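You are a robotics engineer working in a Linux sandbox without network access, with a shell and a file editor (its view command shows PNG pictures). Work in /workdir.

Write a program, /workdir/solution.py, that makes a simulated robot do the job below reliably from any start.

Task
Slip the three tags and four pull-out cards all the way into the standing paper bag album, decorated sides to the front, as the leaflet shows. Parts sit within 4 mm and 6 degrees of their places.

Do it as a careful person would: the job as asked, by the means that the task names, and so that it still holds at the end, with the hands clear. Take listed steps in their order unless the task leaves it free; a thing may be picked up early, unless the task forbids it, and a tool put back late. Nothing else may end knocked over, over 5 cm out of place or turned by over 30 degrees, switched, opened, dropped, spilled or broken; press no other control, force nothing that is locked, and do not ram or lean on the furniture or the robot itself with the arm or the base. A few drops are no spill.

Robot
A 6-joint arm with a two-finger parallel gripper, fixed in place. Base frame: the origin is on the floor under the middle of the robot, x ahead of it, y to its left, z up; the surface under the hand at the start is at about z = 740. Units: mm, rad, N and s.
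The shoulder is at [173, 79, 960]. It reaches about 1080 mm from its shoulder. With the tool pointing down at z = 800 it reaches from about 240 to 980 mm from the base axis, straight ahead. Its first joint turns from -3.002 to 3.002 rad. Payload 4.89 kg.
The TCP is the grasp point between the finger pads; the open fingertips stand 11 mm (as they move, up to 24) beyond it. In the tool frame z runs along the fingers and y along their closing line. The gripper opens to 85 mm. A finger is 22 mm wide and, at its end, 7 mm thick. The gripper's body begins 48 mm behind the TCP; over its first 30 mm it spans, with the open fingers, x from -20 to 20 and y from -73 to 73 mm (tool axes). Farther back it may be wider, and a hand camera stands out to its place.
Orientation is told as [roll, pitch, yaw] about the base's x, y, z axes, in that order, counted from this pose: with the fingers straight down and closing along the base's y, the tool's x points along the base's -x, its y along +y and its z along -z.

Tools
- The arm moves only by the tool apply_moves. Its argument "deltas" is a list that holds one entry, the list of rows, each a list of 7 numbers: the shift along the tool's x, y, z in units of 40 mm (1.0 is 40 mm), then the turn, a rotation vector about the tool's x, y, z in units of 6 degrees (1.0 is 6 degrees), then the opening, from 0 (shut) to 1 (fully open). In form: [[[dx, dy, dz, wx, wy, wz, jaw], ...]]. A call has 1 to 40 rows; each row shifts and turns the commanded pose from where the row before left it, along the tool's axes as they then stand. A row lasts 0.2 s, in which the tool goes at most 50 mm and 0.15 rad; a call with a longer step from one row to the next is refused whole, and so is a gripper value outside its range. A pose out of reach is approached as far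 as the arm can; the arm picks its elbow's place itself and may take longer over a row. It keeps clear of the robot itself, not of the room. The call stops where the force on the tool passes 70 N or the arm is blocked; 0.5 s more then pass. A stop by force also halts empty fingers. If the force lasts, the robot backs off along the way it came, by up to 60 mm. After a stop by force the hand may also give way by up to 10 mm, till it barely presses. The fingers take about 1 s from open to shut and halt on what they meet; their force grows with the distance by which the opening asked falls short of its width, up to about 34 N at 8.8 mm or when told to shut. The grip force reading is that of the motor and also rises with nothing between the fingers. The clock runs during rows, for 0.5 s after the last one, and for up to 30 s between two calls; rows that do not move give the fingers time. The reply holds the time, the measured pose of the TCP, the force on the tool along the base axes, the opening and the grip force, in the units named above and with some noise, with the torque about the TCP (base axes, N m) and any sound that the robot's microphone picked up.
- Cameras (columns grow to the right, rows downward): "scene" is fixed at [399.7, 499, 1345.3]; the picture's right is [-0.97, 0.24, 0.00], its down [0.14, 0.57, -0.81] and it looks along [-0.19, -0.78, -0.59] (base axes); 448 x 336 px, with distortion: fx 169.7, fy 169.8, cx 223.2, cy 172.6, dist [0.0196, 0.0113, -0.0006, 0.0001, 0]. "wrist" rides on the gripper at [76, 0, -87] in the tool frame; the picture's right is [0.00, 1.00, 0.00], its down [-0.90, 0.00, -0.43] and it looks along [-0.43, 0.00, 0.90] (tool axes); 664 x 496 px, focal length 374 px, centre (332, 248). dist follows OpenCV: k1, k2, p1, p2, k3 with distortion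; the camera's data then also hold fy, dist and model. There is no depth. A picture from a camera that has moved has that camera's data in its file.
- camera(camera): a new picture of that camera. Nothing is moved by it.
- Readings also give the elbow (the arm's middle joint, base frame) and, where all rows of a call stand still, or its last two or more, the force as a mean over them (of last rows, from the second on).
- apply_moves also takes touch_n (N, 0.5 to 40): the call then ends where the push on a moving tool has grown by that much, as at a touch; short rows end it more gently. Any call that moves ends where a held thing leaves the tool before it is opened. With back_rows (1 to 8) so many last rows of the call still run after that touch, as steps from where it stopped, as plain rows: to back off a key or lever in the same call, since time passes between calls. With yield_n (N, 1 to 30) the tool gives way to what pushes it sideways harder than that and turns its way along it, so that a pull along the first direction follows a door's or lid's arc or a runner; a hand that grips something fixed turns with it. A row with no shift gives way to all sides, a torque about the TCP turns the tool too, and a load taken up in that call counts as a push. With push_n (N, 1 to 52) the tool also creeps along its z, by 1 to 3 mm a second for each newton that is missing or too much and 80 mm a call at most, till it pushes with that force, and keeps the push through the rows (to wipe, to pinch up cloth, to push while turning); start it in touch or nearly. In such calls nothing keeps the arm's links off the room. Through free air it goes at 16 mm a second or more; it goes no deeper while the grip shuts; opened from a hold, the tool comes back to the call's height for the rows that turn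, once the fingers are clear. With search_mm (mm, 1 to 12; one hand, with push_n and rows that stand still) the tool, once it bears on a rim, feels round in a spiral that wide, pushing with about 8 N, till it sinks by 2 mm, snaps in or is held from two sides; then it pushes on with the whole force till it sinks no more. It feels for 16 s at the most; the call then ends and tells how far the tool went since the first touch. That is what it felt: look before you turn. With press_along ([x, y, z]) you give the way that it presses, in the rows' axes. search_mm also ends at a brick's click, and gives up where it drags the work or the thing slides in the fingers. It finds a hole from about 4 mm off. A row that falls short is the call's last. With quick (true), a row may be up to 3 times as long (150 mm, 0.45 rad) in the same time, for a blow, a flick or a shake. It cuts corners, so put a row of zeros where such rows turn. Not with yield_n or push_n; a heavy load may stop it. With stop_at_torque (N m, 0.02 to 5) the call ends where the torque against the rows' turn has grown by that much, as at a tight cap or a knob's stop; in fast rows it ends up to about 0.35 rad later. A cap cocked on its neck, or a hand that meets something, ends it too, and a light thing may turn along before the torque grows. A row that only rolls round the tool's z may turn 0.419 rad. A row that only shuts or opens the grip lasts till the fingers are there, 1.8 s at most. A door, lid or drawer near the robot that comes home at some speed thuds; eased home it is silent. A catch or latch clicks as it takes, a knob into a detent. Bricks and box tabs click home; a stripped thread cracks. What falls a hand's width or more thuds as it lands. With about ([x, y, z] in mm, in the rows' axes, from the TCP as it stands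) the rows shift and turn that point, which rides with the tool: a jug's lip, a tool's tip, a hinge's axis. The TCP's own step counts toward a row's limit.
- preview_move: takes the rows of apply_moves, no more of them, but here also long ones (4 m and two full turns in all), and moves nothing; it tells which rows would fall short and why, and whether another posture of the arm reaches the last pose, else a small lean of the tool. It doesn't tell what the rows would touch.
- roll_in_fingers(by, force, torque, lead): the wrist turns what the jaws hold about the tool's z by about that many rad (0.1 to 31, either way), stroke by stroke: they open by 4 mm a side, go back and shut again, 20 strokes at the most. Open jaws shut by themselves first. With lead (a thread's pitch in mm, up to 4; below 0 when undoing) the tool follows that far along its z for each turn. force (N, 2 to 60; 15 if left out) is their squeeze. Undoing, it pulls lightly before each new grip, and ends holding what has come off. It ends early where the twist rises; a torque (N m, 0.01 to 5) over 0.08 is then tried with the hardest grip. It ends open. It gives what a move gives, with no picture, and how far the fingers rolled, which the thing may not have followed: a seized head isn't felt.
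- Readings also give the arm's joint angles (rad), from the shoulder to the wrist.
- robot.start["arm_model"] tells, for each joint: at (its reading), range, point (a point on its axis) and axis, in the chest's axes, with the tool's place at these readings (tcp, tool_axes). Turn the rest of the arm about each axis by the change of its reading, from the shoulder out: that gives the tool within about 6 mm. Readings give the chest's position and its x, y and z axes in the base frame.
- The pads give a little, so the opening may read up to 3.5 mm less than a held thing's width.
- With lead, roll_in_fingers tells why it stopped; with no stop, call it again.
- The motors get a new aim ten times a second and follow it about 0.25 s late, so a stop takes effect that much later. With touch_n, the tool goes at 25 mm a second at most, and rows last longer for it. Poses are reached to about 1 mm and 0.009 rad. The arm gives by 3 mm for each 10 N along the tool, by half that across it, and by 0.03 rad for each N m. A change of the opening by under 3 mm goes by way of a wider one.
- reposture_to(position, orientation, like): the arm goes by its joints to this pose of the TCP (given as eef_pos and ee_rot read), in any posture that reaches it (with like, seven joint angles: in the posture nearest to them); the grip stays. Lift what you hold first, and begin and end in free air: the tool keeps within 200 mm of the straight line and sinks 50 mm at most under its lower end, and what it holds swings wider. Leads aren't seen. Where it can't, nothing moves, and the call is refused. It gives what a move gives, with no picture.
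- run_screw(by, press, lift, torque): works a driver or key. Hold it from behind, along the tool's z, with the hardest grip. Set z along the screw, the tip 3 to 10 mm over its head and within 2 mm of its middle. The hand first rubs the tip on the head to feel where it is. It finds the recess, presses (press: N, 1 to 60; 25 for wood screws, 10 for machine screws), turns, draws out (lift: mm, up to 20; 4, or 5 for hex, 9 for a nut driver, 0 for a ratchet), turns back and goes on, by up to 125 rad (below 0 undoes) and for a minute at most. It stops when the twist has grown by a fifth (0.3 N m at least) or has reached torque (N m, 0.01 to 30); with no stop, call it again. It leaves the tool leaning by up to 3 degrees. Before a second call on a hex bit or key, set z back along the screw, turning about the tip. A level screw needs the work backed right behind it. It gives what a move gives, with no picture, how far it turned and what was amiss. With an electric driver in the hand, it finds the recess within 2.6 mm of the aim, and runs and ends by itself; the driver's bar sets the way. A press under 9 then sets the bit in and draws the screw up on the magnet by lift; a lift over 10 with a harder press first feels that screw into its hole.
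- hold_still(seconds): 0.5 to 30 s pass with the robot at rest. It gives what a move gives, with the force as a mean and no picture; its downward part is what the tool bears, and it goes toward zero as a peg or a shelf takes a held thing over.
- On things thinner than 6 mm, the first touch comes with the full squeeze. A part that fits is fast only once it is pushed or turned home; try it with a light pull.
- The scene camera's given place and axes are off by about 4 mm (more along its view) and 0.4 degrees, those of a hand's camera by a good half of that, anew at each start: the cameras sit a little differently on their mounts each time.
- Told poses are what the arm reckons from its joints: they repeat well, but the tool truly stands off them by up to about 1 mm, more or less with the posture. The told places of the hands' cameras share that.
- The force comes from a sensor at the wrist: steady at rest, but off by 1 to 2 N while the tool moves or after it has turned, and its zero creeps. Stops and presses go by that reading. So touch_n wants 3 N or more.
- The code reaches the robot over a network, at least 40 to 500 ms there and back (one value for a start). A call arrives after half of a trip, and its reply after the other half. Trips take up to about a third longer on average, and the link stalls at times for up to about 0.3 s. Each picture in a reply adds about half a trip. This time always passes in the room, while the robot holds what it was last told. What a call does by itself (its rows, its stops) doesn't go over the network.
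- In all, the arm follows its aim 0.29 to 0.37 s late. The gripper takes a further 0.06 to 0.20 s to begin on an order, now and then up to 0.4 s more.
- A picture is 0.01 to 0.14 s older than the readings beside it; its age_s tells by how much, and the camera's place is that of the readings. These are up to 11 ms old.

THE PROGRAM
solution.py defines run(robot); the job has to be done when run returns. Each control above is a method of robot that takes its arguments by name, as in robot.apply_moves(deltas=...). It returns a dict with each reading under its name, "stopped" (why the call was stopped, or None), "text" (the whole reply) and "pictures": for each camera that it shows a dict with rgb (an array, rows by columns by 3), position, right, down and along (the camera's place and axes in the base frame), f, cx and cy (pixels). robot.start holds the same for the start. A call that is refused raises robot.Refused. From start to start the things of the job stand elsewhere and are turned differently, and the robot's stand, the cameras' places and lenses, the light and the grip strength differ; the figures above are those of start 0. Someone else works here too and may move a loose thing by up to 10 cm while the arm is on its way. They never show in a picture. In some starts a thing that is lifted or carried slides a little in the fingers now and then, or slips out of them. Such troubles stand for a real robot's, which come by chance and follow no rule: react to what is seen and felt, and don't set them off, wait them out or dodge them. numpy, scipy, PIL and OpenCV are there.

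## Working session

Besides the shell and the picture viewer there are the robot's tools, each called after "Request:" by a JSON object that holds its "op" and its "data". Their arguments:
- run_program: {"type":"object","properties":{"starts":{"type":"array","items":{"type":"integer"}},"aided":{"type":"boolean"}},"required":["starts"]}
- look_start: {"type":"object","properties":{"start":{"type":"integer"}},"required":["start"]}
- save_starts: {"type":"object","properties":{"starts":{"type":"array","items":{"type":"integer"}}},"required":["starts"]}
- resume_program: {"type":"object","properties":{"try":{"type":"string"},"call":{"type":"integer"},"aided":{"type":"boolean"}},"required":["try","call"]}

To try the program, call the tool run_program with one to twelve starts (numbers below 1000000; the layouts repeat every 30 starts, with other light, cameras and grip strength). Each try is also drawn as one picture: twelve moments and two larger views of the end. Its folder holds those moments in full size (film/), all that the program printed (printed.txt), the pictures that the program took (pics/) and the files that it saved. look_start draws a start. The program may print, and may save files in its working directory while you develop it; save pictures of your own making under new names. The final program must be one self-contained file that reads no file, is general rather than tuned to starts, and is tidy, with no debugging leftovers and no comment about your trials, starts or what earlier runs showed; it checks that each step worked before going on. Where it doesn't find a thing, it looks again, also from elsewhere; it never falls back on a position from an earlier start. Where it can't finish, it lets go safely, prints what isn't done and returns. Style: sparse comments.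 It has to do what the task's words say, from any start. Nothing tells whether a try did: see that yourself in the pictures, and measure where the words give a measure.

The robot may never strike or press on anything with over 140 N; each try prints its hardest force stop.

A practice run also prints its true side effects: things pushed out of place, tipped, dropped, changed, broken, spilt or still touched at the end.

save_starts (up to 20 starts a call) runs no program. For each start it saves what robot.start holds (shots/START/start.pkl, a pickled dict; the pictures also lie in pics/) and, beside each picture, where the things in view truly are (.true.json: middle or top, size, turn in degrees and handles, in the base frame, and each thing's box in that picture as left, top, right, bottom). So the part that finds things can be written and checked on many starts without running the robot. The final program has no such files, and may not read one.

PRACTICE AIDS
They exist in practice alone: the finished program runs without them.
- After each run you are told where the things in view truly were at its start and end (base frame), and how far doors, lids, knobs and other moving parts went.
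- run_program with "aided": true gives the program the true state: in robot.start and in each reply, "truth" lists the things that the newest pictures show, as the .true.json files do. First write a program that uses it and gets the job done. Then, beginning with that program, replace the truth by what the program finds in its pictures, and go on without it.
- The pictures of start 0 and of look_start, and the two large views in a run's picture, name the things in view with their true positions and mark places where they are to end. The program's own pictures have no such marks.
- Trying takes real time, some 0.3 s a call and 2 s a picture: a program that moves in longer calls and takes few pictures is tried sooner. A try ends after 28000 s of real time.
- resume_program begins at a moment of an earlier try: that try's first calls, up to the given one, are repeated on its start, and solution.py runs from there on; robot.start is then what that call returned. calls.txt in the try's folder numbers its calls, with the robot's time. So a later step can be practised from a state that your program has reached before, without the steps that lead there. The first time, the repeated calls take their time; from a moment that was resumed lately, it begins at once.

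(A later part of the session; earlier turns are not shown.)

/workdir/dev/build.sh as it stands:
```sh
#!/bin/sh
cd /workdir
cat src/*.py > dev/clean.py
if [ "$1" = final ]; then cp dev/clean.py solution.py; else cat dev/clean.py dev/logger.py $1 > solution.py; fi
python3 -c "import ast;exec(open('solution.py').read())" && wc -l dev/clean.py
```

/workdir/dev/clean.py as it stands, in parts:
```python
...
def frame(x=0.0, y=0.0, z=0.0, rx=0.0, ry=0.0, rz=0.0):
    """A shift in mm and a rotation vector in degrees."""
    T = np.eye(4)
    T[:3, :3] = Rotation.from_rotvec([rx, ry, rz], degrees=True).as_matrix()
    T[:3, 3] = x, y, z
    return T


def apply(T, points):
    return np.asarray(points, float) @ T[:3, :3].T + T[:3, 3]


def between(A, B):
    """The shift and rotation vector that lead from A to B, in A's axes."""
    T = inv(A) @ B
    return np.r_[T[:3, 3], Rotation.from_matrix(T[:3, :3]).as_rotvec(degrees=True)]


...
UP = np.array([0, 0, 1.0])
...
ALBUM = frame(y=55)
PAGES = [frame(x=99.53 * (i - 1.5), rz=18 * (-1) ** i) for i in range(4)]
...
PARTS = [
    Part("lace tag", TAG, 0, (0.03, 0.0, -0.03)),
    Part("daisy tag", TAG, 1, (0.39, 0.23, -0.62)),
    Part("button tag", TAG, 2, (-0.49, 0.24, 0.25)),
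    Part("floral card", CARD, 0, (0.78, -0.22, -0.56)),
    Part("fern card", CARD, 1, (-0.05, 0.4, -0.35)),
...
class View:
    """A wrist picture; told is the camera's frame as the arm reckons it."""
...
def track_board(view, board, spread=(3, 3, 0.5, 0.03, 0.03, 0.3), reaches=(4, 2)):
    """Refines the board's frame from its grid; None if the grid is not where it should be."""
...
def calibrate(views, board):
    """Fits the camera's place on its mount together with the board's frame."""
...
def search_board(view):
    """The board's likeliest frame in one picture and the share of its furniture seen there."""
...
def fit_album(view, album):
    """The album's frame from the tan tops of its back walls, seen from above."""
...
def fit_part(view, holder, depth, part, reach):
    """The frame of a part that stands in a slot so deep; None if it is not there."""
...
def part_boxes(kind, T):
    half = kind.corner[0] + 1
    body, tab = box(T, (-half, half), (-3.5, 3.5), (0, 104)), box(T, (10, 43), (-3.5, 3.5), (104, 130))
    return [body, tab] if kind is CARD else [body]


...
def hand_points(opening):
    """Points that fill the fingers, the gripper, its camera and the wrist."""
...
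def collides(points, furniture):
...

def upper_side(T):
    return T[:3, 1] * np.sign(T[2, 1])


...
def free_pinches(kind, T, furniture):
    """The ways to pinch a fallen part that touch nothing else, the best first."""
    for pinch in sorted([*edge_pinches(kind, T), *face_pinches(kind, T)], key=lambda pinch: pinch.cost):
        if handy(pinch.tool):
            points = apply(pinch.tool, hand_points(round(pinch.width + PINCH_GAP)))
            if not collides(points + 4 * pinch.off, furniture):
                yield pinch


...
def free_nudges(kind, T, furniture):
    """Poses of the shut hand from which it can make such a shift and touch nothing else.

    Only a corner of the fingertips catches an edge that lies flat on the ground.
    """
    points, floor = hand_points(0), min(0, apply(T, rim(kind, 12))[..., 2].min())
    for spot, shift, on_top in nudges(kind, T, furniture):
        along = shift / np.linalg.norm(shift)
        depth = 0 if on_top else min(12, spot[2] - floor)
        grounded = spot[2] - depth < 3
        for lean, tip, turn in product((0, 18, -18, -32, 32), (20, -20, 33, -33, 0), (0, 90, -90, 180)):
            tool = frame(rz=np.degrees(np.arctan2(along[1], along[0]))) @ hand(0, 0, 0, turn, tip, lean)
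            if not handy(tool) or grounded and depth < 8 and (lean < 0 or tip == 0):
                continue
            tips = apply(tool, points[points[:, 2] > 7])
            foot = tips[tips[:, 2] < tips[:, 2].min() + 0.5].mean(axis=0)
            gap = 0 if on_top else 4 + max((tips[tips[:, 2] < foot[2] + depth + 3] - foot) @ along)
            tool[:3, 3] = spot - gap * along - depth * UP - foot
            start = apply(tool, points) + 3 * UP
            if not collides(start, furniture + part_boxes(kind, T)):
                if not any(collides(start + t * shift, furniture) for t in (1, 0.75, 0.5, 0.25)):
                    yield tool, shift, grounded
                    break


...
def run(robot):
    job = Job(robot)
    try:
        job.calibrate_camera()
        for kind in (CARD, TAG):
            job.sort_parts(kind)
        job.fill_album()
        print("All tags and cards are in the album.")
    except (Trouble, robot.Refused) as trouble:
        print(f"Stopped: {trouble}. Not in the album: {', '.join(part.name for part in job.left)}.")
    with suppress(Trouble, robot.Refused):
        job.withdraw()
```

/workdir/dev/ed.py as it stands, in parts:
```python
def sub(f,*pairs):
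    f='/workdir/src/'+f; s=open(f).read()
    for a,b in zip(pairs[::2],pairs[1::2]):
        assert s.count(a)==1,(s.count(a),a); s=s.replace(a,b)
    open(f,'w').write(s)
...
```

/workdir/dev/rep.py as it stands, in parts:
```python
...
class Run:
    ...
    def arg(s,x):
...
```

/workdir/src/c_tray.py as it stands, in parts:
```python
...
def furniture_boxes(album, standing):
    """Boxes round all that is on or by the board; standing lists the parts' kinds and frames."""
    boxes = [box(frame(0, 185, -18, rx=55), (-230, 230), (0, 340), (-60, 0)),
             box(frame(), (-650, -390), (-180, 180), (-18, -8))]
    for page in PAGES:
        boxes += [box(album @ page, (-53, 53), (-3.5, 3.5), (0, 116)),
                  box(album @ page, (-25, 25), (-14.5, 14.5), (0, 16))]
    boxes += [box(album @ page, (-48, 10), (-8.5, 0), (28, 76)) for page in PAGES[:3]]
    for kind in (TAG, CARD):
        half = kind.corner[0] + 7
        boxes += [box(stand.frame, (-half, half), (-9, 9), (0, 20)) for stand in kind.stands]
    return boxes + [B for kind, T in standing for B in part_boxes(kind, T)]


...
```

```bash
cd /workdir && cat > dev/replay.py <<'E'
"""Replays the pictures of an unaided run; prints where the parts stand in their slots."""
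import sys, json, glob
exec(open('/workdir/dev/clean.py').read())
from PIL import Image
np.set_printoptions(suppress=True, precision=2, linewidth=200)
def load(run):
    pics=[]
    for f in sorted(glob.glob(f'/workdir/runs/{run}/pics/*_wrist.json'))[1:]:
        d=json.load(open(f)); d['file']=f[:-5]+'.png'; pics.append(d)
    return pics
def view(d,mount):
    return View(dict(d,rgb=np.array(Image.open(d['file']).convert('RGB'))),mount)
def setup(pics):
    for k in range(1,8):
        v=view(pics[k],np.eye(4)); b,s=search_board(v)
        if b is None: continue
        b=track_board(v,b,(5,5,5,.3,.3,1),(6,3))
        if b is None: continue
        r=calibrate([v]+[view(p,np.eye(4)) for p in pics[k+1:k+7]],b)
        if r: return r
if __name__=='__main__':
    pics=load(sys.argv[1]); board,mount=setup(pics)
    part=PARTS[int(sys.argv[2])]
    album=ALBUM
    for n,p in enumerate(pics):
        if n<8: continue
        v=view(p,mount); b=track_board(v,board)
        if b is None: continue
        board=b
        cam=(inv(board)@v.pose)
        if abs(cam[0,3])<25 and cam[2,3]>370 and cam[1,3]>20:
            a,s=fit_album(v,board@ALBUM)
            if s>.5: album=inv(board)@a; print(n+1,'album',between(ALBUM,album))
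        slot=album@PAGES[part.page]@part.kind.slot.frame
        c=(inv(slot)@cam)[:3,3]
        if c[1]<-100 and abs(c[0]-70)<70:
            play=np.degrees(2/part.kind.slot.mouth)
            T=fit_part(v,board@slot,part.kind.slot.mouth,part,(5,1.2,0,play,0,0))
            if T is not None: print(n+1,part.name,between(board@slot,T),'cam',c)
E
python3 dev/replay.py 032_start105 1
```

```text
11 album [-0.25 -0.14 -0.   -0.   -0.    0.03]
22 album [-0.25 -0.36  0.   -0.   -0.   -0.14]
31 daisy tag [-1.67  0.33 -0.    2.89  0.    0.  ] cam [  57.06 -142.65  266.24]
32 daisy tag [-2.04  1.4   0.    2.17 -0.    0.  ] cam [  99.62 -264.58  261.89]
33 album [-0.75 -0.22  0.   -0.    0.   -0.11]
44 album [-1.   -0.07  0.   -0.   -0.   -0.08]
55 album [-1.25 -0.07 -0.    0.   -0.   -0.08]
67 daisy tag [-0.42  0.33  0.    2.89 -0.   -0.  ] cam [  97.87 -136.49  267.99]
69 album [-1.    0.   -0.    0.   -0.   -0.11]
78 album [-1.    0.    0.    0.    0.   -0.11]
85 album [-1.    0.   -0.   -0.   -0.   -0.11]
88 daisy tag [-0.6   0.4   0.    2.85 -0.   -0.  ] cam [ 129.64 -178.22  363.47]
99 album [-1.    0.   -0.    0.   -0.   -0.11]
106 album [-1.25 -0.22 -0.   -0.   -0.   -0.06]
109 daisy tag [ 0.   -0.3   0.    2.29  0.    0.  ] cam [ 128.96 -177.56  364.09]
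115 album [-0.5  -0.14 -0.    0.    0.   -0.14]
118 daisy tag [-0.6  0.   0.   2.6  0.  -0. ] cam [ 128.9  -176.42  364.24]
124 album [-1.   -0.14  0.    0.    0.   -0.08]
127 daisy tag [-0.24  0.6   0.    2.91 -0.   -0.  ] cam [ 129.41 -176.53  363.73]
133 album [-1.    0.   -0.   -0.    0.   -0.11]
136 daisy tag [-0.6   0.5  -0.    2.91 -0.   -0.  ] cam [ 129.92 -177.2   363.04]
150 daisy tag [-0.83 -0.13  0.    2.75  0.    0.  ] cam [  56.43 -143.04  268.31]
151 daisy tag [-1.48  0.8  -0.    1.74 -0.   -0.  ] cam [ 100.74 -264.65  261.72]
156 daisy tag [-0.58  0.2   0.    2.8  -0.    0.  ] cam [  98.27 -137.32  267.89]
160 album [-0.75 -0.    0.   -0.    0.   -0.14]
```

```bash
cd /workdir && cat > dev/ends.py <<'E'
import pickle,glob,sys,numpy as np
np.set_printoptions(suppress=True, precision=1, linewidth=200)
names=['lace bookmark','daisy bookmark','button bookmark','floral pull-out','fern pull-out','dotted pull-out','striped pull-out','zigzag bag album']
R={}
for run in sorted(sum([glob.glob('runs/'+g) for g in sys.argv[1:]],[])):
    fs=sorted(glob.glob(run+'/v*.pkl'))[-14:]
    last={}
    for f in fs:
        t=pickle.load(open(f,'rb'))['truth'] or []
        if isinstance(t,dict): t=t.get('things',[])
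        for x in t: last[x['name']]=x
    if not all(n in last for n in names+['pocket project board']): continue
    b=np.array(last['pocket project board']['centre'])
    R[run]=np.array([[*(np.array(last[n]['centre'])-b),last[n]['yaw'],last[n].get('tilt',0)] for n in names])
A=np.array(list(R.values())); med=np.median(A,axis=0)
ok=np.abs(A-med)[...,:3].max(axis=(1,2))<8
A=A[ok]; print(len(A),'runs'); 
for i,n in enumerate(names):
    print(n.ljust(18),'mean',A[:,i].mean(0),'min',A[:,i].min(0),'max',A[:,i].max(0),'worst',np.linalg.norm(A[:,i,:3]-A[:,i,:3].mean(0),axis=1).max().round(1))
E
python3 dev/ends.py '030_*' '031_*' '029_*' '028_*'
```

```text
30 runs
lace bookmark      mean [ 42.1 165.1  83.  -72.   91.5] min [ 41. 164.  83. -72.  90.] max [ 43. 167.  83. -71.  92.] worst 2.1
daisy bookmark     mean [  54.6   70.6   83.  -107.9   90.5] min [  53.   69.   83. -108.   90.] max [  56.   72.   83. -107.   92.] worst 2.3
button bookmark    mean [ 42.9 -33.2  83.  -72.1  90.2] min [ 42. -35.  83. -73.  90.] max [ 44. -31.  83. -71.  92.] worst 2.3
floral pull-out    mean [ 55.1 149.3  68.  -72.   90. ] min [ 53. 148.  68. -73.  90.] max [ 56. 151.  68. -72.  90.] worst 2.7
fern pull-out      mean [  55.1   50.1   68.  -108.    90. ] min [  54.   48.   68. -109.   90.] max [  56.   52.   68. -108.   90.] worst 2.4
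dotted pull-out    mean [ 55.1 -49.3  68.  -72.   90. ] min [ 54. -51.  68. -73.  90.] max [ 56. -47.  68. -71.  90.] worst 2.3
striped pull-out   mean [  55.2 -149.2   68.  -108.1   90. ] min [  54. -151.   68. -109.   89.] max [  56. -147.   68. -108.   91.] worst 2.2
zigzag bag album   mean [ 53.    0.3  57.  -90.    0. ] min [ 52.  -1.  57. -90.   0.] max [ 53.   1.  57. -90.   0.] worst 1.3
```

Request:
{"op": "look_start", "data": {"start": 0}}

```text
time: 0.0
eef_pos: [390.1, -238.4, 1151.2]
ee_rot: [0.0, 0.0, 0.002]
force: [0.0, 0.0, 0.0]
wrist_torque: [0.0, 0.0, 0.0]
opening: 85.0
grip_force: 0.0
joint angles: [-0.962, -0.255, 0.0, 1.77, 1.515, 1.571, -0.962]
elbow: [5.1, 92.0, 1370.9]
chest position: [0.1, 0.2, 960.0]
chest axes: [[1.0, 0.0004, 0.0], [-0.0004, 1.0, 0.0], [0.0, 0.0, 1.0]]
pictures: runs/033_start0/pics/000_scene.png, runs/033_start0/pics/000_wrist.png
```

```bash
cd /workdir && grep -n -v -e 'look off' -e track_board runs/031_start62/log.txt | awk '{n=$3; sub("#","",n); if ($2 ~ /^#/) {n=$2; sub("#","",n)}; if (n>=156 && n<=157 || n>=164 && n<=165) print}' | cut -c1-260; echo; grep -v -e 'look off' -e track_board runs/031_start70/log.txt | grep -e '#97 ' | cut -c1-260; cat dev/nud.py; cat dev/case.py
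```

```text
761: 875.9 #156 find_stray ('striped card', array([-133.25,  -18.55,    9.11]), 'up', 'tilt', 9, 'top', 90)
762: 875.9 #156 >> nudge striped card
763: 904.1 #156 move 20 {} [695.2, 77.0, 979.8] F [2.6, 4.8, 0.8] T [-0.49, 0.4, -0.46] open 0.0 [] 
764: 910.6 #156 move 37 {'touch_n': 5} [695.1, 78.1, 849.9] F [-1.3, 0.0, 1.4] T [0.02, -0.01, 0.01] open 0.0 ['stopped in row 29: the force on the tool changed by as much as was ask'] 
765: 913.5 #156 move 10 {} [694.4, 78.3, 977.9] F [0.2, 0.2, -0.3] T [-0.02, 0.0, -0.02] open 0.0 [] 
766: 913.5 #156 << nudge True
767: 916.9 #156 move 12 {} [639.1, -340.5, 1059.8] F [-0.1, -1.1, -0.9] T [0.1, 0.06, -0.03] open 84.7 [] 
770: 921.5 #157 move 15 {} [775.7, -270.0, 1017.8] F [2.2, 1.4, -1.4] T [-0.27, 0.37, 0.0] open 84.7 [] 
791: 945.8 #164 find_stray ('striped card', array([-133.22,  -18.51,    9.08]), 'up', 'tilt', 9, 'top', 90)
792: 945.8 #164 >> nudge striped card
793: 968.7 #164 move 17 {} [694.8, 68.7, 979.1] F [0.1, -1.8, -0.6] T [0.24, -0.03, 0.09] open 0.0 [] 
794: 975.0 #164 move 37 {'touch_n': 5} [695.2, 68.7, 853.6] F [-0.5, 0.1, 1.4] T [-0.02, 0.04, -0.01] open 0.0 ['stopped in row 27: the force on the tool changed by as much as was ask'] 
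795: 978.0 #164 move 10 {} [695.3, 68.4, 977.3] F [0.0, -0.2, -0.2] T [0.02, 0.0, 0.0] open 0.0 [] 
796: 978.0 #164 << nudge True
797: 981.3 #164 move 12 {} [641.1, -340.5, 1059.3] F [0.1, 0.5, -1.2] T [-0.1, 0.08, 0.04] open 84.7 [] 
800: 985.9 #165 move 15 {} [774.9, -271.1, 1018.0] F [2.2, 3.3, -0.8] T [-0.54, 0.38, -0.01] open 84.7 [] 

 432.5 #97 find_stray ('striped card', array([-134.99,  -16.07,   10.62]), 'up', 'tilt', 9, 'top', 90)
 432.5 #97 >> nudge striped card
 453.2 #97 move 18 {} [640.1, 121.8, 979.2] F [1.2, -2.3, -1.8] T [0.32, -0.07, 0.4] open 0.0 [] 
 459.7 #97 move 37 {'touch_n': 5} [639.8, 122.4, 848.0] F [-0.5, 0.1, 0.0] T [0.01, 0.07, 0.05] open 0.0 ['stopped in row 29: the force on the tool changed by as much as was ask'] 
 462.5 #97 move 10 {} [639.4, 122.0, 978.9] F [0.3, -0.3, -0.3] T [0.05, 0.05, 0.03] open 0.0 [] 
 462.5 #97 << nudge True
 465.7 #97 move 12 {} [590.8, -290.3, 1059.3] F [2.0, 2.3, 1.5] T [-0.35, 0.24, 0.03] open 85.2 [] 
exec(open('/workdir/dev/rep.py').read())
import time
for a in sys.argv[1:]:
  for d in sorted(glob.glob(a)):
    r=Run(d); seen=[]
    for c in r.calls:
        if c[0]!='find_stray' or c[2] is None: continue
        T=c[2]; part=r.arg(c[1][3]); fb=c[1][2]
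        if any(near(T,s,4,4) for s in seen) or near(T@frame(*MIDDLE),RESTING,25,400): continue
        seen.append(T)
        fb=[B@np.diag([1,1.4,1,1]) if abs(np.linalg.norm(B[:3,1])-2.5)<.01 else B for B in fb]
        t=time.time(); p=list(islice(free_pinches(part.kind,T,fb),12)); t1=time.time()-t
        if len(p)>1: continue
        t=time.time(); n=list(islice(free_nudges(part.kind,T,fb),6))
        print(d[5:],c[1][0][-1][1],part.name[:4],apply(T,MIDDLE).round(),'tilt',round(np.degrees(np.arccos(abs(T[2,1])))),'pinches',len(p),'nudges',len(n),[(x[0][:3,3].round(),x[1][:2].round(),bool(x[2])) for x in n[:1]],round(time.time()-t,1))
# usage: case.py run:n ...  -> the survey views in which the part shows, with the fit
exec(open('/workdir/dev/rep.py').read())
ims=[]
for s in sys.argv[1:]:
    d,n=s.split(':'); n=int(n); r=Run('runs/'+d.replace('_','_start'))
    c=[c for c in r.calls if c[0]=='find_stray' and c[1][0][-1][1]==n][0]
    a=[r.arg(x) for x in c[1]]; T=c[2]; part=a[3]; B=r.board(n)
    ts=[t for v in a[0] for t in v.d['truth'] if t['name'][:4]==part.name[:4]]
    P=apply(inv(B),ts[0]['centre']); print(s,part.name,P.round(),{k:ts[0].get(k) for k in('yaw','tilt','foot_top_z')},None if T is None else apply(T,(0,0,52 if part.kind is TAG else 65)).round())
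    e=pieces(np.insert(part.kind.outline+part.kind.outline[:1],1,0,axis=1),7)
    vs=sorted(a[0],key=lambda v:np.abs((v.project(np.eye(4),P)-v.centre)/v.centre).max())[:4]
    for v in vs:
        c=v.project(np.eye(4),P); k=1.5; lo=c-105
        im=cv2.warpAffine((255*(v.rgb/255)**0.7).astype(np.uint8),np.array([[k,0,-k*lo[0]],[0,k,-k*lo[1]]]),(315,315),flags=cv2.INTER_CUBIC)
        if T is not None:
            for q in v.project(T,e[:,0]): cv2.circle(im,tuple(np.rint((q-lo)*k).astype(int).tolist()),1,(0,255,255),-1)
        cv2.putText(im,d+' '+str(v.n),(3,14),0,0.5,(255,0,255),1); ims.append(im)
save('/tmp/o.png',ims,4)
```

```bash
cd /workdir && cat > /tmp/q.py <<'E'
exec(open('/workdir/dev/rep.py').read())
for d,n,skip,tcp in (('031_start62',156,0,(695.1,78.1,849.9)),('031_start62',164,4,(695.2,68.7,853.6)),('031_start70',97,0,(639.8,122.4,848))):
    r=Run('runs/'+d)
    c=[c for c in r.calls if c[0]=='find_stray' and c[1][0][-1][1]==n][0]
    T=c[2]; part=r.arg(c[1][3]); fb=c[1][2]; B=r.board(n)
    for tool,shift,g in islice(free_nudges(part.kind,T,fb),skip,skip+1):
        print(d,n,'tool',tool[:3,3].round(1),'x',tool[:3,0].round(2),'y',tool[:3,1].round(2),'z',tool[:3,2].round(2),shift.round(),g)
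        at=tool.copy(); at[:3,3]=apply(inv(B),tcp); print('  stop at',at[:3,3].round(1))
        hp=hand_points(0); P=apply(at,hp)
        res=[]
        for i,Bx in enumerate(fb):
            q=apply(Bx,apply(inv(Bx),P).clip(-1,1)); dist=np.linalg.norm(q-P,axis=1); k=dist.argmin()
            res.append((dist[k].round(1),i,hp[k].round(),q[k].round(), apply(inv(at),q[k]).round()))
        for x in sorted(res,key=lambda x:x[0])[:3]: print('   ',x)
E
python3 /tmp/q.py
```

```text
031_start62 156 tool [-196.6   14.4   29.2] x [-0.2  -0.82 -0.54] y [-0.87  0.4  -0.29] z [ 0.45  0.41 -0.79] [ 53. -19.   0.] True
  stop at [-198.4   14.5   90.1]
    (np.float64(0.0), 10, array([-11.,   8.,  24.]), array([-192.,   37.,   75.]), array([-11.,   8.,  24.]))
    (np.float64(0.8), 20, array([-11.,   4.,  24.]), array([-188.,   35.,   76.]), array([-11.,   3.,  24.]))
    (np.float64(1.5), 2, array([-11.,   8.,  24.]), array([-193.,   38.,   75.]), array([-12.,   9.,  24.]))
031_start62 164 tool [-188.7   14.    28.3] x [ 0.01 -0.94 -0.34] y [-1.   -0.01  0.  ] z [-0.    0.34 -0.94] [44.  0.  0.] True
  stop at [-189.1   14.7   93.9]
    (np.float64(0.4), 10, array([-11.,   4.,  24.]), array([-193.,   33.,   75.]), array([-11.,   4.,  24.]))
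    (np.float64(1.4), 20, array([-11.,  -4.,  24.]), array([-186.,   35.,   75.]), array([-12.,  -4.,  24.]))
    (np.float64(3.1), 2, array([-11.,   8.,  24.]), array([-198.,   36.,   75.]), array([-14.,   9.,  25.]))
031_start70 97 tool [-190.1   10.7   31.1] x [ 0.   -0.84 -0.54] y [-1.   -0.01 -0.  ] z [-0.    0.54 -0.84] [56.  0.  0.] False
  stop at [-191.2   10.4   88.7]
    (np.float64(0.1), 10, array([-11.,   0.,  24.]), array([-191.,   33.,   75.]), array([-11.,   0.,  24.]))
    (np.float64(1.0), 20, array([-11.,  -4.,  24.]), array([-188.,   34.,   75.]), array([-12.,  -4.,  25.]))
    (np.float64(2.9), 2, array([-11.,   8.,  24.]), array([-199.,   36.,   75.]), array([-13.,   8.,  26.]))
```

```bash
cd /workdir && python3 - <<'E'
exec(open('dev/ed.py').read())
sub('d_pinch.py','''def upper_side(T):
''','''def hemmed_in(points, furniture):
    """Whether the hand would touch something there, or on its way down or up."""
    return any(collides(points + height * UP, furniture) for height in (0, 40))


def upper_side(T):
''','''            if not collides(points + 4 * pinch.off, furniture):
''','''            if not hemmed_in(points + 4 * pinch.off, furniture):
''','''            if not collides(start, furniture + part_boxes(kind, T)):
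                if not any(collides(start + t * shift, furniture) for t in (1, 0.75, 0.5, 0.25)):
''','''            if not hemmed_in(start, furniture + part_boxes(kind, T)):
                if not any(hemmed_in(start + t * shift, furniture) for t in (1, 0.75, 0.5, 0.25)):
''')
sub('e_job.py','''    except (Trouble, robot.Refused) as trouble:
''','''    except Exception as trouble:
''')
E
cat src_v32/*.py > dev/clean.py; (time python3 dev/nud.py 'runs/031_*' 'runs/030_*') > /tmp/n_old.txt 2>&1; dev/build.sh;  (time python3 dev/nud.py 'runs/031_*' 'runs/030_*') > /tmp/n_new.txt 2>&1; cat /tmp/n_old.txt /tmp/n_new.txt | sed 's/array//g'
```

```text
1349 dev/clean.py
031_start62 156 stri [-133.  -19.    9.] tilt 9 pinches 0 nudges 6 [(([-197.,   14.,   29.]), ([ 53., -19.]), True)] 11.4
031_start62 181 stri [-117.  -23.    1.] tilt 0 pinches 0 nudges 6 [(([-106.,   34.,   27.]), ([-17., -53.]), True)] 6.6
031_start70 97 stri [-135.  -16.   11.] tilt 9 pinches 0 nudges 6 [(([-190.,   11.,   31.]), ([56.,  0.]), False)] 13.3
031_start70 114 stri [-121.  -19.    9.] tilt 9 pinches 0 nudges 6 [(([-175.,   10.,   28.]), ([56., -2.]), True)] 13.7
030_start52 177 dott [-277.   88.   21.] tilt 1 pinches 0 nudges 6 [(([-241.,  167.,   37.]), ([ -1., -44.]), False)] 9.9
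030_start57 73 fern [-82. -19.   9.] tilt 9 pinches 0 nudges 6 [(([-120.,   27.,   28.]), ([ 50., -25.]), True)] 9.1
030_start57 80 fern [-63. -32.   1.] tilt 1 pinches 1 nudges 6 [(([-88.,  21.,  27.]), ([ 30., -47.]), True)] 4.4

real	1m11.505s
user	1m9.915s
sys	0m0.171s
031_start62 156 stri [-133.  -19.    9.] tilt 9 pinches 0 nudges 6 [(([-189.,   14.,   28.]), ([56.,  0.]), True)] 14.7
031_start62 181 stri [-117.  -23.    1.] tilt 0 pinches 0 nudges 6 [(([-106.,   34.,   27.]), ([-17., -53.]), True)] 10.5
031_start70 97 stri [-135.  -16.   11.] tilt 9 pinches 0 nudges 6 [(([-190.,   11.,   31.]), ([56.,  0.]), False)] 17.1
031_start70 114 stri [-121.  -19.    9.] tilt 9 pinches 0 nudges 6 [(([-175.,   10.,   28.]), ([56., -2.]), True)] 16.3
030_start52 177 dott [-277.   88.   21.] tilt 1 pinches 0 nudges 6 [(([-241.,  167.,   37.]), ([ -1., -44.]), False)] 10.5
030_start57 73 fern [-82. -19.   9.] tilt 9 pinches 0 nudges 6 [(([-120.,   27.,   28.]), ([ 50., -25.]), True)] 8.6
030_start57 80 fern [-63. -32.   1.] tilt 1 pinches 1 nudges 6 [(([-88.,  21.,  27.]), ([ 30., -47.]), True)] 4.5

real	1m24.061s
user	1m23.349s
sys	0m0.084s
```

```bash
cd /workdir && python3 - <<'E'
exec(open('dev/ed.py').read())
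sub('c_tray.py','(-48, 10), (-8.5, 0), (28, 76)','(-50, 12), (-11.5, 0), (28, 76)')
E
dev/build.sh; cat > /tmp/patch.py <<'E'
s=open('/workdir/dev/nud.py').read()
s=s.replace("        t=time.time(); p=","        fb=[B@frame(y=-1.5/4.25)@np.diag([31/29,5.75/4.25,1,1]) if abs(np.linalg.norm(B[:3,1])-4.25)<.01 else B for B in fb]\n        t=time.time(); p=",1)
open('/workdir/dev/nud.py','w').write(s)
E
python3 /tmp/patch.py; (time python3 dev/nud.py 'runs/031_*' 'runs/030_*') 2>&1 | sed 's/array//g'; grep -n -e ' 87[0-9]\.[0-9] s' -e ' 86[0-9]\.[0-9] s' -e ' 85[0-9]\.[0-9] s' -e ' 84[0-9]\.[0-9] s' runs/031_start62/calls.txt | head -30; cat dev/s.sh
```

```text
1349 dev/clean.py
031_start62 156 stri [-133.  -19.    9.] tilt 9 pinches 0 nudges 6 [(([-196.,    7.,   29.]), ([56.,  0.]), True)] 12.6
031_start62 181 stri [-117.  -23.    1.] tilt 0 pinches 0 nudges 6 [(([-106.,   34.,   27.]), ([-17., -53.]), True)] 8.6
031_start70 97 stri [-135.  -16.   11.] tilt 9 pinches 0 nudges 6 [(([-198.,    3.,   30.]), ([ 53., -19.]), True)] 15.0
031_start70 114 stri [-121.  -19.    9.] tilt 9 pinches 0 nudges 6 [(([-177.,   -3.,   27.]), ([ 52., -21.]), True)] 14.8
030_start52 177 dott [-277.   88.   21.] tilt 1 pinches 0 nudges 6 [(([-241.,  167.,   37.]), ([ -1., -44.]), False)] 6.4
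030_start57 73 fern [-82. -19.   9.] tilt 9 pinches 0 nudges 6 [(([-120.,   27.,   28.]), ([ 50., -25.]), True)] 6.0
030_start57 80 fern [-63. -32.   1.] tilt 1 pinches 1 nudges 6 [(([-81.,  23.,  28.]), ([ 44., -34.]), True)] 5.0

real	1m10.141s
user	1m10.195s
sys	0m0.086s
366:366 840.4 s apply_moves
367:367 840.7 s camera
368:368 842.3 s apply_moves
369:369 842.6 s camera
370:370 847.0 s apply_moves
371:371 847.2 s camera
372:372 851.5 s apply_moves
373:373 851.7 s camera
374:374 855.7 s apply_moves
375:375 856.0 s camera
376:376 860.1 s apply_moves
377:377 860.4 s camera
378:378 864.6 s apply_moves
379:379 864.9 s camera
380:380 867.6 s apply_moves
381:381 867.9 s camera
382:382 872.0 s apply_moves
383:383 872.3 s camera
384:384 875.9 s apply_moves
385:385 876.2 s camera
#!/bin/sh
cd /workdir; date; python3 dev/summ.py "runs/$1" -q | sed -E 's/#[0-9]+\[-(1[0-4]|9)[0-9],-[78][0-9] (up|DOWN) t[0-4] a-?[0-3]\]/R\2/g; s/ (ok|slip|no) / /g; s/ (ok|slip|no) / /g; s/got lay (T[0-9]+ )?RDOWN got lay (T[0-9]+ )?Rup got/FLIPGOT/g; s/got lay (T[0-9]+ )?Rup got/LAYGOT/g' | cut -c1-500
```

```bash
cd /workdir && for d in runs/02[6-9]_* runs/03[0-2]_*; do n=$(wc -l < $d/calls.txt); if [ $n -gt 270 ]; then echo -n "$(basename $d):$n "; fi; done
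```

```text
026_start31:541 026_start33:282 026_start35:702 026_start42:377 028_start31:581 028_start32:282 028_start34:801 028_start36:579 028_start37:424 028_start39:435 028_start43:336 029_start44:705 029_start45:693 029_start47:586 029_start48:293 030_start45:310 030_start50:467 030_start52:613 030_start57:397 030_start58:279 031_start52:288 031_start62:621 031_start65:326 031_start70:430 032_start103:346 032_start105:421 032_start106:334 032_start112:539 
```

Request:
{"op": "run_program", "data": {"starts": [62,70,34,36,44,47,35,31,37,39], "aided": true}}

```text
start 62: the program ran to its end; ended at 460 s after 229 calls; force stops 0; side effects: none; picture: runs/034_start62/film.png
truly, at the start (base frame, mm): floral pull-out middle [711.0, 155.0, 823.0], turned -90.0 degrees; fern pull-out middle [575.0, 155.0, 823.0], turned -90.0 degrees; dotted pull-out middle [779.0, 155.0, 823.0], turned -90.0 degrees; striped pull-out middle [643.0, 155.0, 823.0], turned -90.0 degrees; lace bookmark middle [583.0, -385.0, 810.0], turned -90.0 degrees; daisy bookmark middle [733.0, -385.0, 810.0], turned -90.0 degrees; button bookmark middle [659.0, -385.0, 810.0], turned -90.0 degrees
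truly, at the end (base frame, mm): floral pull-out middle [736.0, 28.0, 827.0], turned -72.0 degrees; fern pull-out middle [735.0, -70.0, 827.0], turned -108.0 degrees; dotted pull-out middle [735.0, -169.0, 827.0], turned -72.0 degrees; striped pull-out middle [735.0, -269.0, 827.0], turned -108.0 degrees; lace bookmark middle [722.0, 44.0, 842.0], turned -72.0 degrees; daisy bookmark middle [735.0, -50.0, 842.0], turned -108.0 degrees; button bookmark middle [723.0, -154.0, 842.0], turned -72.0 degrees; zigzag bag album middle [733.0, -120.0, 816.0], turned -90.0 degrees; pocket project board middle [680.0, -120.0, 759.0], turned -90.0 degrees
All tags and cards are in the album.

start 70: the program ran to its end; ended at 722 s after 382 calls; force stops 0; side effects: none; picture: runs/034_start70/film.png
truly, at the start (base frame, mm): floral pull-out middle [661.0, 205.0, 823.0], turned -90.0 degrees; fern pull-out middle [525.0, 205.0, 823.0], turned -90.0 degrees; dotted pull-out middle [729.0, 205.0, 823.0], turned -90.0 degrees; striped pull-out middle [593.0, 205.0, 823.0], turned -90.0 degrees; lace bookmark middle [533.0, -335.0, 810.0], turned -90.0 degrees; daisy bookmark middle [684.0, -335.0, 810.0], turned -90.0 degrees; button bookmark middle [609.0, -335.0, 810.0], turned -90.0 degrees; zigzag bag album middle [683.0, -70.0, 816.0], turned -90.0 degrees; pocket project board middle [630.0, -70.0, 759.0], turned -90.0 degrees
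truly, at the end (base frame, mm): floral pull-out middle [685.0, 80.0, 827.0], turned -72.0 degrees; fern pull-out middle [685.0, -19.0, 827.0], turned -108.0 degrees; dotted pull-out middle [686.0, -120.0, 827.0], turned -72.0 degrees; striped pull-out middle [685.0, -219.0, 827.0], turned -108.0 degrees; lace bookmark middle [672.0, 96.0, 842.0], turned -72.0 degrees; daisy bookmark middle [685.0, 1.0, 842.0], turned -107.0 degrees; button bookmark middle [674.0, -103.0, 842.0], turned -72.0 degrees; zigzag bag album middle [683.0, -69.0, 816.0], turned -90.0 degrees; pocket project board middle [630.0, -70.0, 759.0], turned -90.0 degrees
All tags and cards are in the album.

start 34: the program ran to its end; ended at 809 s after 365 calls; force stops 0; side effects: none; picture: runs/034_start34/film.png
truly, at the start (base frame, mm): floral pull-out middle [761.0, 155.0, 823.0], turned -90.0 degrees; fern pull-out middle [625.0, 155.0, 823.0], turned -90.0 degrees; dotted pull-out middle [829.0, 155.0, 823.0], turned -90.0 degrees; striped pull-out middle [693.0, 155.0, 823.0], turned -90.0 degrees; lace bookmark middle [633.0, -385.0, 810.0], turned -90.0 degrees; daisy bookmark middle [784.0, -385.0, 810.0], turned -90.0 degrees; button bookmark middle [709.0, -385.0, 810.0], turned -90.0 degrees; zigzag bag album middle [783.0, -120.0, 816.0], turned -90.0 degrees; pocket project board middle [730.0, -120.0, 759.0], turned -90.0 degrees
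truly, at the end (base frame, mm): floral pull-out middle [786.0, 29.0, 827.0], turned -72.0 degrees; fern pull-out middle [785.0, -71.0, 827.0], turned -108.0 degrees; dotted pull-out middle [786.0, -170.0, 827.0], turned -72.0 degrees; striped pull-out middle [785.0, -270.0, 827.0], turned -108.0 degrees; lace bookmark middle [772.0, 45.0, 842.0], turned -72.0 degrees; daisy bookmark middle [785.0, -49.0, 842.0], turned -108.0 degrees; button bookmark middle [773.0, -153.0, 842.0], turned -72.0 degrees; zigzag bag album middle [783.0, -120.0, 816.0], turned -90.0 degrees; pocket project board middle [730.0, -120.0, 759.0], turned -90.0 degrees
All tags and cards are in the album.

start 36: the program ran to its end; ended at 380 s after 219 calls; force stops 0; side effects: none; picture: runs/034_start36/film.png
truly, at the start (base frame, mm): floral pull-out middle [661.0, 205.0, 823.0], turned -90.0 degrees; fern pull-out middle [525.0, 205.0, 823.0], turned -90.0 degrees; dotted pull-out middle [729.0, 205.0, 823.0], turned -90.0 degrees; striped pull-out middle [593.0, 205.0, 823.0], turned -90.0 degrees; lace bookmark middle [533.0, -335.0, 810.0], turned -90.0 degrees; daisy bookmark middle [684.0, -335.0, 810.0], turned -90.0 degrees; button bookmark middle [609.0, -335.0, 810.0], turned -90.0 degrees; zigzag bag album middle [683.0, -70.0, 816.0], turned -90.0 degrees; pocket project board middle [630.0, -70.0, 759.0], turned -90.0 degrees
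truly, at the end (base frame, mm): floral pull-out middle [686.0, 79.0, 827.0], turned -72.0 degrees; fern pull-out middle [685.0, -21.0, 827.0], turned -108.0 degrees; dotted pull-out middle [685.0, -119.0, 827.0], turned -72.0 degrees; striped pull-out middle [685.0, -220.0, 827.0], turned -108.0 degrees; lace bookmark middle [673.0, 97.0, 842.0], turned -72.0 degrees; daisy bookmark middle [685.0, 1.0, 842.0], turned -108.0 degrees; button bookmark middle [673.0, -103.0, 842.0], turned -72.0 degrees; zigzag bag album middle [683.0, -70.0, 816.0], turned -90.0 degrees; pocket project board middle [630.0, -70.0, 759.0], turned -90.0 degrees
All tags and cards are in the album.

start 44: the program ran to its end; ended at 468 s after 219 calls; force stops 0; side effects: none; picture: runs/034_start44/film.png
truly, at the start (base frame, mm): floral pull-out middle [661.0, 205.0, 823.0], turned -90.0 degrees; fern pull-out middle [525.0, 205.0, 823.0], turned -90.0 degrees; dotted pull-out middle [729.0, 205.0, 823.0], turned -90.0 degrees; striped pull-out middle [593.0, 205.0, 823.0], turned -90.0 degrees; lace bookmark middle [533.0, -335.0, 810.0], turned -90.0 degrees; daisy bookmark middle [684.0, -335.0, 810.0], turned -90.0 degrees; button bookmark middle [609.0, -335.0, 810.0], turned -90.0 degrees
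truly, at the end (base frame, mm): floral pull-out middle [685.0, 79.0, 827.0], turned -72.0 degrees; fern pull-out middle [685.0, -21.0, 827.0], turned -108.0 degrees; dotted pull-out middle [685.0, -120.0, 827.0], turned -72.0 degrees; striped pull-out middle [685.0, -220.0, 827.0], turned -107.0 degrees; lace bookmark middle [673.0, 95.0, 842.0], turned -72.0 degrees; daisy bookmark middle [684.0, 2.0, 842.0], turned -108.0 degrees; button bookmark middle [672.0, -102.0, 842.0], turned -72.0 degrees; zigzag bag album middle [683.0, -70.0, 816.0], turned -90.0 degrees; pocket project board middle [630.0, -70.0, 759.0], turned -90.0 degrees
All tags and cards are in the album.

start 47: the program ran to its end; ended at 418 s after 218 calls; force stops 0; side effects: none; picture: runs/034_start47/film.png
truly, at the start (base frame, mm): floral pull-out middle [661.0, 205.0, 823.0], turned -90.0 degrees; fern pull-out middle [525.0, 205.0, 823.0], turned -90.0 degrees; dotted pull-out middle [729.0, 205.0, 823.0], turned -90.0 degrees; striped pull-out middle [593.0, 205.0, 823.0], turned -90.0 degrees; lace bookmark middle [533.0, -335.0, 810.0], turned -90.0 degrees; daisy bookmark middle [684.0, -335.0, 810.0], turned -90.0 degrees; button bookmark middle [609.0, -335.0, 810.0], turned -90.0 degrees; zigzag bag album middle [683.0, -70.0, 816.0], turned -90.0 degrees; pocket project board middle [630.0, -70.0, 759.0], turned -90.0 degrees; album pocket leaflet middle [925.0, -69.0, 873.0], turned -90.0 degrees
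truly, at the end (base frame, mm): floral pull-out middle [685.0, 80.0, 827.0], turned -72.0 degrees; fern pull-out middle [685.0, -21.0, 827.0], turned -108.0 degrees; dotted pull-out middle [685.0, -121.0, 827.0], turned -72.0 degrees; striped pull-out middle [684.0, -220.0, 827.0], turned -108.0 degrees; lace bookmark middle [672.0, 95.0, 842.0], turned -72.0 degrees; daisy bookmark middle [685.0, 0.0, 842.0], turned -108.0 degrees; button bookmark middle [674.0, -103.0, 842.0], turned -72.0 degrees; zigzag bag album middle [683.0, -70.0, 816.0], turned -90.0 degrees; pocket project board middle [630.0, -70.0, 759.0], turned -90.0 degrees
All tags and cards are in the album.

start 35: the program ran to its end; ended at 391 s after 219 calls; force stops 0; side effects: none; picture: runs/034_start35/film.png
truly, at the start (base frame, mm): floral pull-out middle [661.0, 205.0, 823.0], turned -90.0 degrees; fern pull-out middle [525.0, 205.0, 823.0], turned -90.0 degrees; dotted pull-out middle [729.0, 205.0, 823.0], turned -90.0 degrees; striped pull-out middle [593.0, 205.0, 823.0], turned -90.0 degrees; lace bookmark middle [533.0, -335.0, 810.0], turned -90.0 degrees; daisy bookmark middle [683.0, -335.0, 810.0], turned -90.0 degrees; button bookmark middle [609.0, -335.0, 810.0], turned -90.0 degrees; zigzag bag album middle [683.0, -70.0, 816.0], turned -90.0 degrees; pocket project board middle [630.0, -70.0, 759.0], turned -90.0 degrees
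truly, at the end (base frame, mm): floral pull-out middle [685.0, 80.0, 827.0], turned -72.0 degrees; fern pull-out middle [685.0, -22.0, 827.0], turned -108.0 degrees; dotted pull-out middle [685.0, -119.0, 827.0], turned -72.0 degrees; striped pull-out middle [685.0, -221.0, 827.0], turned -108.0 degrees; lace bookmark middle [672.0, 94.0, 842.0], turned -72.0 degrees; daisy bookmark middle [685.0, -1.0, 842.0], turned -108.0 degrees; button bookmark middle [673.0, -104.0, 842.0], turned -72.0 degrees; zigzag bag album middle [683.0, -70.0, 816.0], turned -90.0 degrees; pocket project board middle [630.0, -70.0, 759.0], turned -90.0 degrees
All tags and cards are in the album.

start 31: the program ran to its end; ended at 379 s after 219 calls; force stops 0; side effects: none; picture: runs/034_start31/film.png
truly, at the start (base frame, mm): floral pull-out middle [661.0, 205.0, 823.0], turned -90.0 degrees; fern pull-out middle [525.0, 205.0, 823.0], turned -90.0 degrees; dotted pull-out middle [729.0, 205.0, 823.0], turned -90.0 degrees; striped pull-out middle [593.0, 205.0, 823.0], turned -90.0 degrees; lace bookmark middle [533.0, -335.0, 810.0], turned -90.0 degrees; daisy bookmark middle [683.0, -335.0, 810.0], turned -90.0 degrees; button bookmark middle [609.0, -335.0, 810.0], turned -90.0 degrees; zigzag bag album middle [683.0, -70.0, 816.0], turned -90.0 degrees; pocket project board middle [630.0, -70.0, 759.0], turned -90.0 degrees; album pocket leaflet middle [910.0, -96.0, 873.0], turned -91.0 degrees
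truly, at the end (base frame, mm): floral pull-out middle [684.0, 80.0, 827.0], turned -72.0 degrees; fern pull-out middle [684.0, -22.0, 827.0], turned -108.0 degrees; dotted pull-out middle [686.0, -121.0, 827.0], turned -71.0 degrees; striped pull-out middle [685.0, -221.0, 827.0], turned -108.0 degrees; lace bookmark middle [672.0, 95.0, 842.0], turned -72.0 degrees; daisy bookmark middle [684.0, 0.0, 842.0], turned -108.0 degrees; button bookmark middle [673.0, -104.0, 842.0], turned -72.0 degrees; zigzag bag album middle [683.0, -70.0, 816.0], turned -90.0 degrees; pocket project board middle [630.0, -70.0, 759.0], turned -90.0 degrees
All tags and cards are in the album.

start 37: the program ran to its end; ended at 541 s after 293 calls; force stops 0; side effects: none; picture: runs/034_start37/film.png
truly, at the start (base frame, mm): floral pull-out middle [711.0, 155.0, 823.0], turned -90.0 degrees; fern pull-out middle [575.0, 155.0, 823.0], turned -90.0 degrees; dotted pull-out middle [779.0, 155.0, 823.0], turned -90.0 degrees; striped pull-out middle [643.0, 155.0, 823.0], turned -90.0 degrees; lace bookmark middle [583.0, -385.0, 810.0], turned -90.0 degrees; daisy bookmark middle [734.0, -385.0, 810.0], turned -90.0 degrees; button bookmark middle [659.0, -385.0, 810.0], turned -90.0 degrees; zigzag bag album middle [733.0, -120.0, 816.0], turned -90.0 degrees; pocket project board middle [680.0, -120.0, 759.0], turned -90.0 degrees
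truly, at the end (base frame, mm): floral pull-out middle [735.0, 28.0, 827.0], turned -72.0 degrees; fern pull-out middle [735.0, -71.0, 827.0], turned -108.0 degrees; dotted pull-out middle [735.0, -169.0, 827.0], turned -72.0 degrees; striped pull-out middle [735.0, -269.0, 827.0], turned -108.0 degrees; lace bookmark middle [722.0, 45.0, 842.0], turned -72.0 degrees; daisy bookmark middle [734.0, -48.0, 842.0], turned -108.0 degrees; button bookmark middle [722.0, -153.0, 842.0], turned -72.0 degrees; zigzag bag album middle [733.0, -120.0, 816.0], turned -90.0 degrees; pocket project board middle [680.0, -120.0, 759.0], turned -90.0 degrees
All tags and cards are in the album.

start 39: the program ran to its end; ended at 720 s after 359 calls; force stops 0; side effects: none; picture: runs/034_start39/film.png
truly, at the start (base frame, mm): floral pull-out middle [661.0, 205.0, 823.0], turned -90.0 degrees; fern pull-out middle [525.0, 205.0, 823.0], turned -90.0 degrees; dotted pull-out middle [729.0, 205.0, 823.0], turned -90.0 degrees; striped pull-out middle [593.0, 205.0, 823.0], turned -90.0 degrees; lace bookmark middle [533.0, -335.0, 810.0], turned -90.0 degrees; daisy bookmark middle [683.0, -335.0, 810.0], turned -90.0 degrees; button bookmark middle [609.0, -335.0, 810.0], turned -90.0 degrees; zigzag bag album middle [683.0, -70.0, 816.0], turned -90.0 degrees; pocket project board middle [630.0, -70.0, 759.0], turned -90.0 degrees
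truly, at the end (base frame, mm): floral pull-out middle [685.0, 80.0, 827.0], turned -71.0 degrees; fern pull-out middle [685.0, -20.0, 827.0], turned -108.0 degrees; dotted pull-out middle [685.0, -121.0, 827.0], turned -72.0 degrees; striped pull-out middle [685.0, -221.0, 827.0], turned -108.0 degrees; lace bookmark middle [674.0, 95.0, 842.0], turned -72.0 degrees; daisy bookmark middle [685.0, 0.0, 842.0], turned -108.0 degrees; button bookmark middle [673.0, -104.0, 842.0], turned -72.0 degrees; zigzag bag album middle [683.0, -70.0, 816.0], turned -90.0 degrees; pocket project board middle [630.0, -70.0, 759.0], turned -90.0 degrees
All tags and cards are in the album.
```

```bash
cd /workdir && dev/s.sh '034_*'; dev/build.sh final; awk 'length>110' solution.py | wc -l; python3 -m pyflakes solution.py 2>&1 | head; grep -n -i -E 'open\(|pickle|debug|truth|trial' solution.py; cp -r src src_v35; du -sh runs; df -h /workdir | tail -1
```

```text
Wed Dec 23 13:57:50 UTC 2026
runs/034_start31 
runs/034_start34 
  dott: SLIP174 #86[-236,-19 DOWN t68 a-90] got lay SLIP298 #95[-228,-26 DOWN t76 a-95] FLIPGOT e-0 ok 
runs/034_start35 
runs/034_start36 
runs/034_start37 
  lace: SLIP259 #31[-143,-47 up t2 a90] LAYGOT e1 
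runs/034_start39 
  lace: SLIP143 #31[187,-153 DOWN t1 a-88] FLIPGOT e0 
  flor: h(-0,0.5,0) T222 h(3,0.6,-1) 
  fern: h(1,0.6,-0) T221 h(1,0.6,-0) 
  stri: ok h(-0,0.5,0) ok
runs/034_start44 
runs/034_start47 
runs/034_start62 
  stri: h(-0,-0.4,0) T223 h(-0,-0.0,0) ok
runs/034_start70 
  butt: SLIP265 #54[36,-1 up t45 a101] LAYGOT e2 ok 
  flor: h(-0,-0.7,-32) T148 
  dott: SLIP213 #122[-71,19 up t68 a89] got e5 ok 
  stri: h(6,0.3,-1) T225 h(5,0.3,-2) ok
1349 dev/clean.py
0
python3.13: No module named pyflakes
24G	runs
/dev/vda        252G   26G   56G  31% /
```

```bash
cd /workdir && python3 - <<'E'
import ast,re,collections
s=open('solution.py').read(); t=ast.parse(s)
defs=set()
for n in ast.walk(t):
    if isinstance(n,(ast.FunctionDef,ast.ClassDef)): defs.add(n.name)
    if isinstance(n,(ast.Import,ast.ImportFrom)): defs|={a.asname or a.name for a in n.names}
    if isinstance(n,ast.Name) and isinstance(n.ctx,ast.Store): defs.add(n.id)
used={n.id for n in ast.walk(t) if isinstance(n,ast.Name) and isinstance(n.ctx,ast.Load)}|{n.attr for n in ast.walk(t) if isinstance(n,ast.Attribute)}
print('unused:',defs-used)
for f in ast.walk(t):
    if isinstance(f,ast.FunctionDef):
        loads={n.id for n in ast.walk(f) if isinstance(n,ast.Name) and isinstance(n.ctx,ast.Load)}
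        st={n.id for n in ast.walk(f) if isinstance(n,ast.Name) and isinstance(n.ctx,ast.Store)}|{a.arg for a in f.args.args}
        if st-loads-{'_','self'}: print(f.name,st-loads-{'_','self'})
E
tail -18 solution.py
```

```text
unused: {'run', '_', '__init__'}
        if arm.holding:
            arm.move((frame(z=MAT_HEIGHT + FINGERTIP - arm.pose[2, 3]) @ arm.pose, 4), touch_n=3)
        self.let_go()
        self.rise(350)


def run(robot):
    job = Job(robot)
    try:
        job.calibrate_camera()
        for kind in (CARD, TAG):
            job.sort_parts(kind)
        job.fill_album()
        print("All tags and cards are in the album.")
    except Exception as trouble:
        print(f"Stopped: {trouble}. Not in the album: {', '.join(part.name for part in job.left)}.")
    with suppress(Trouble, robot.Refused):
        job.withdraw()
```

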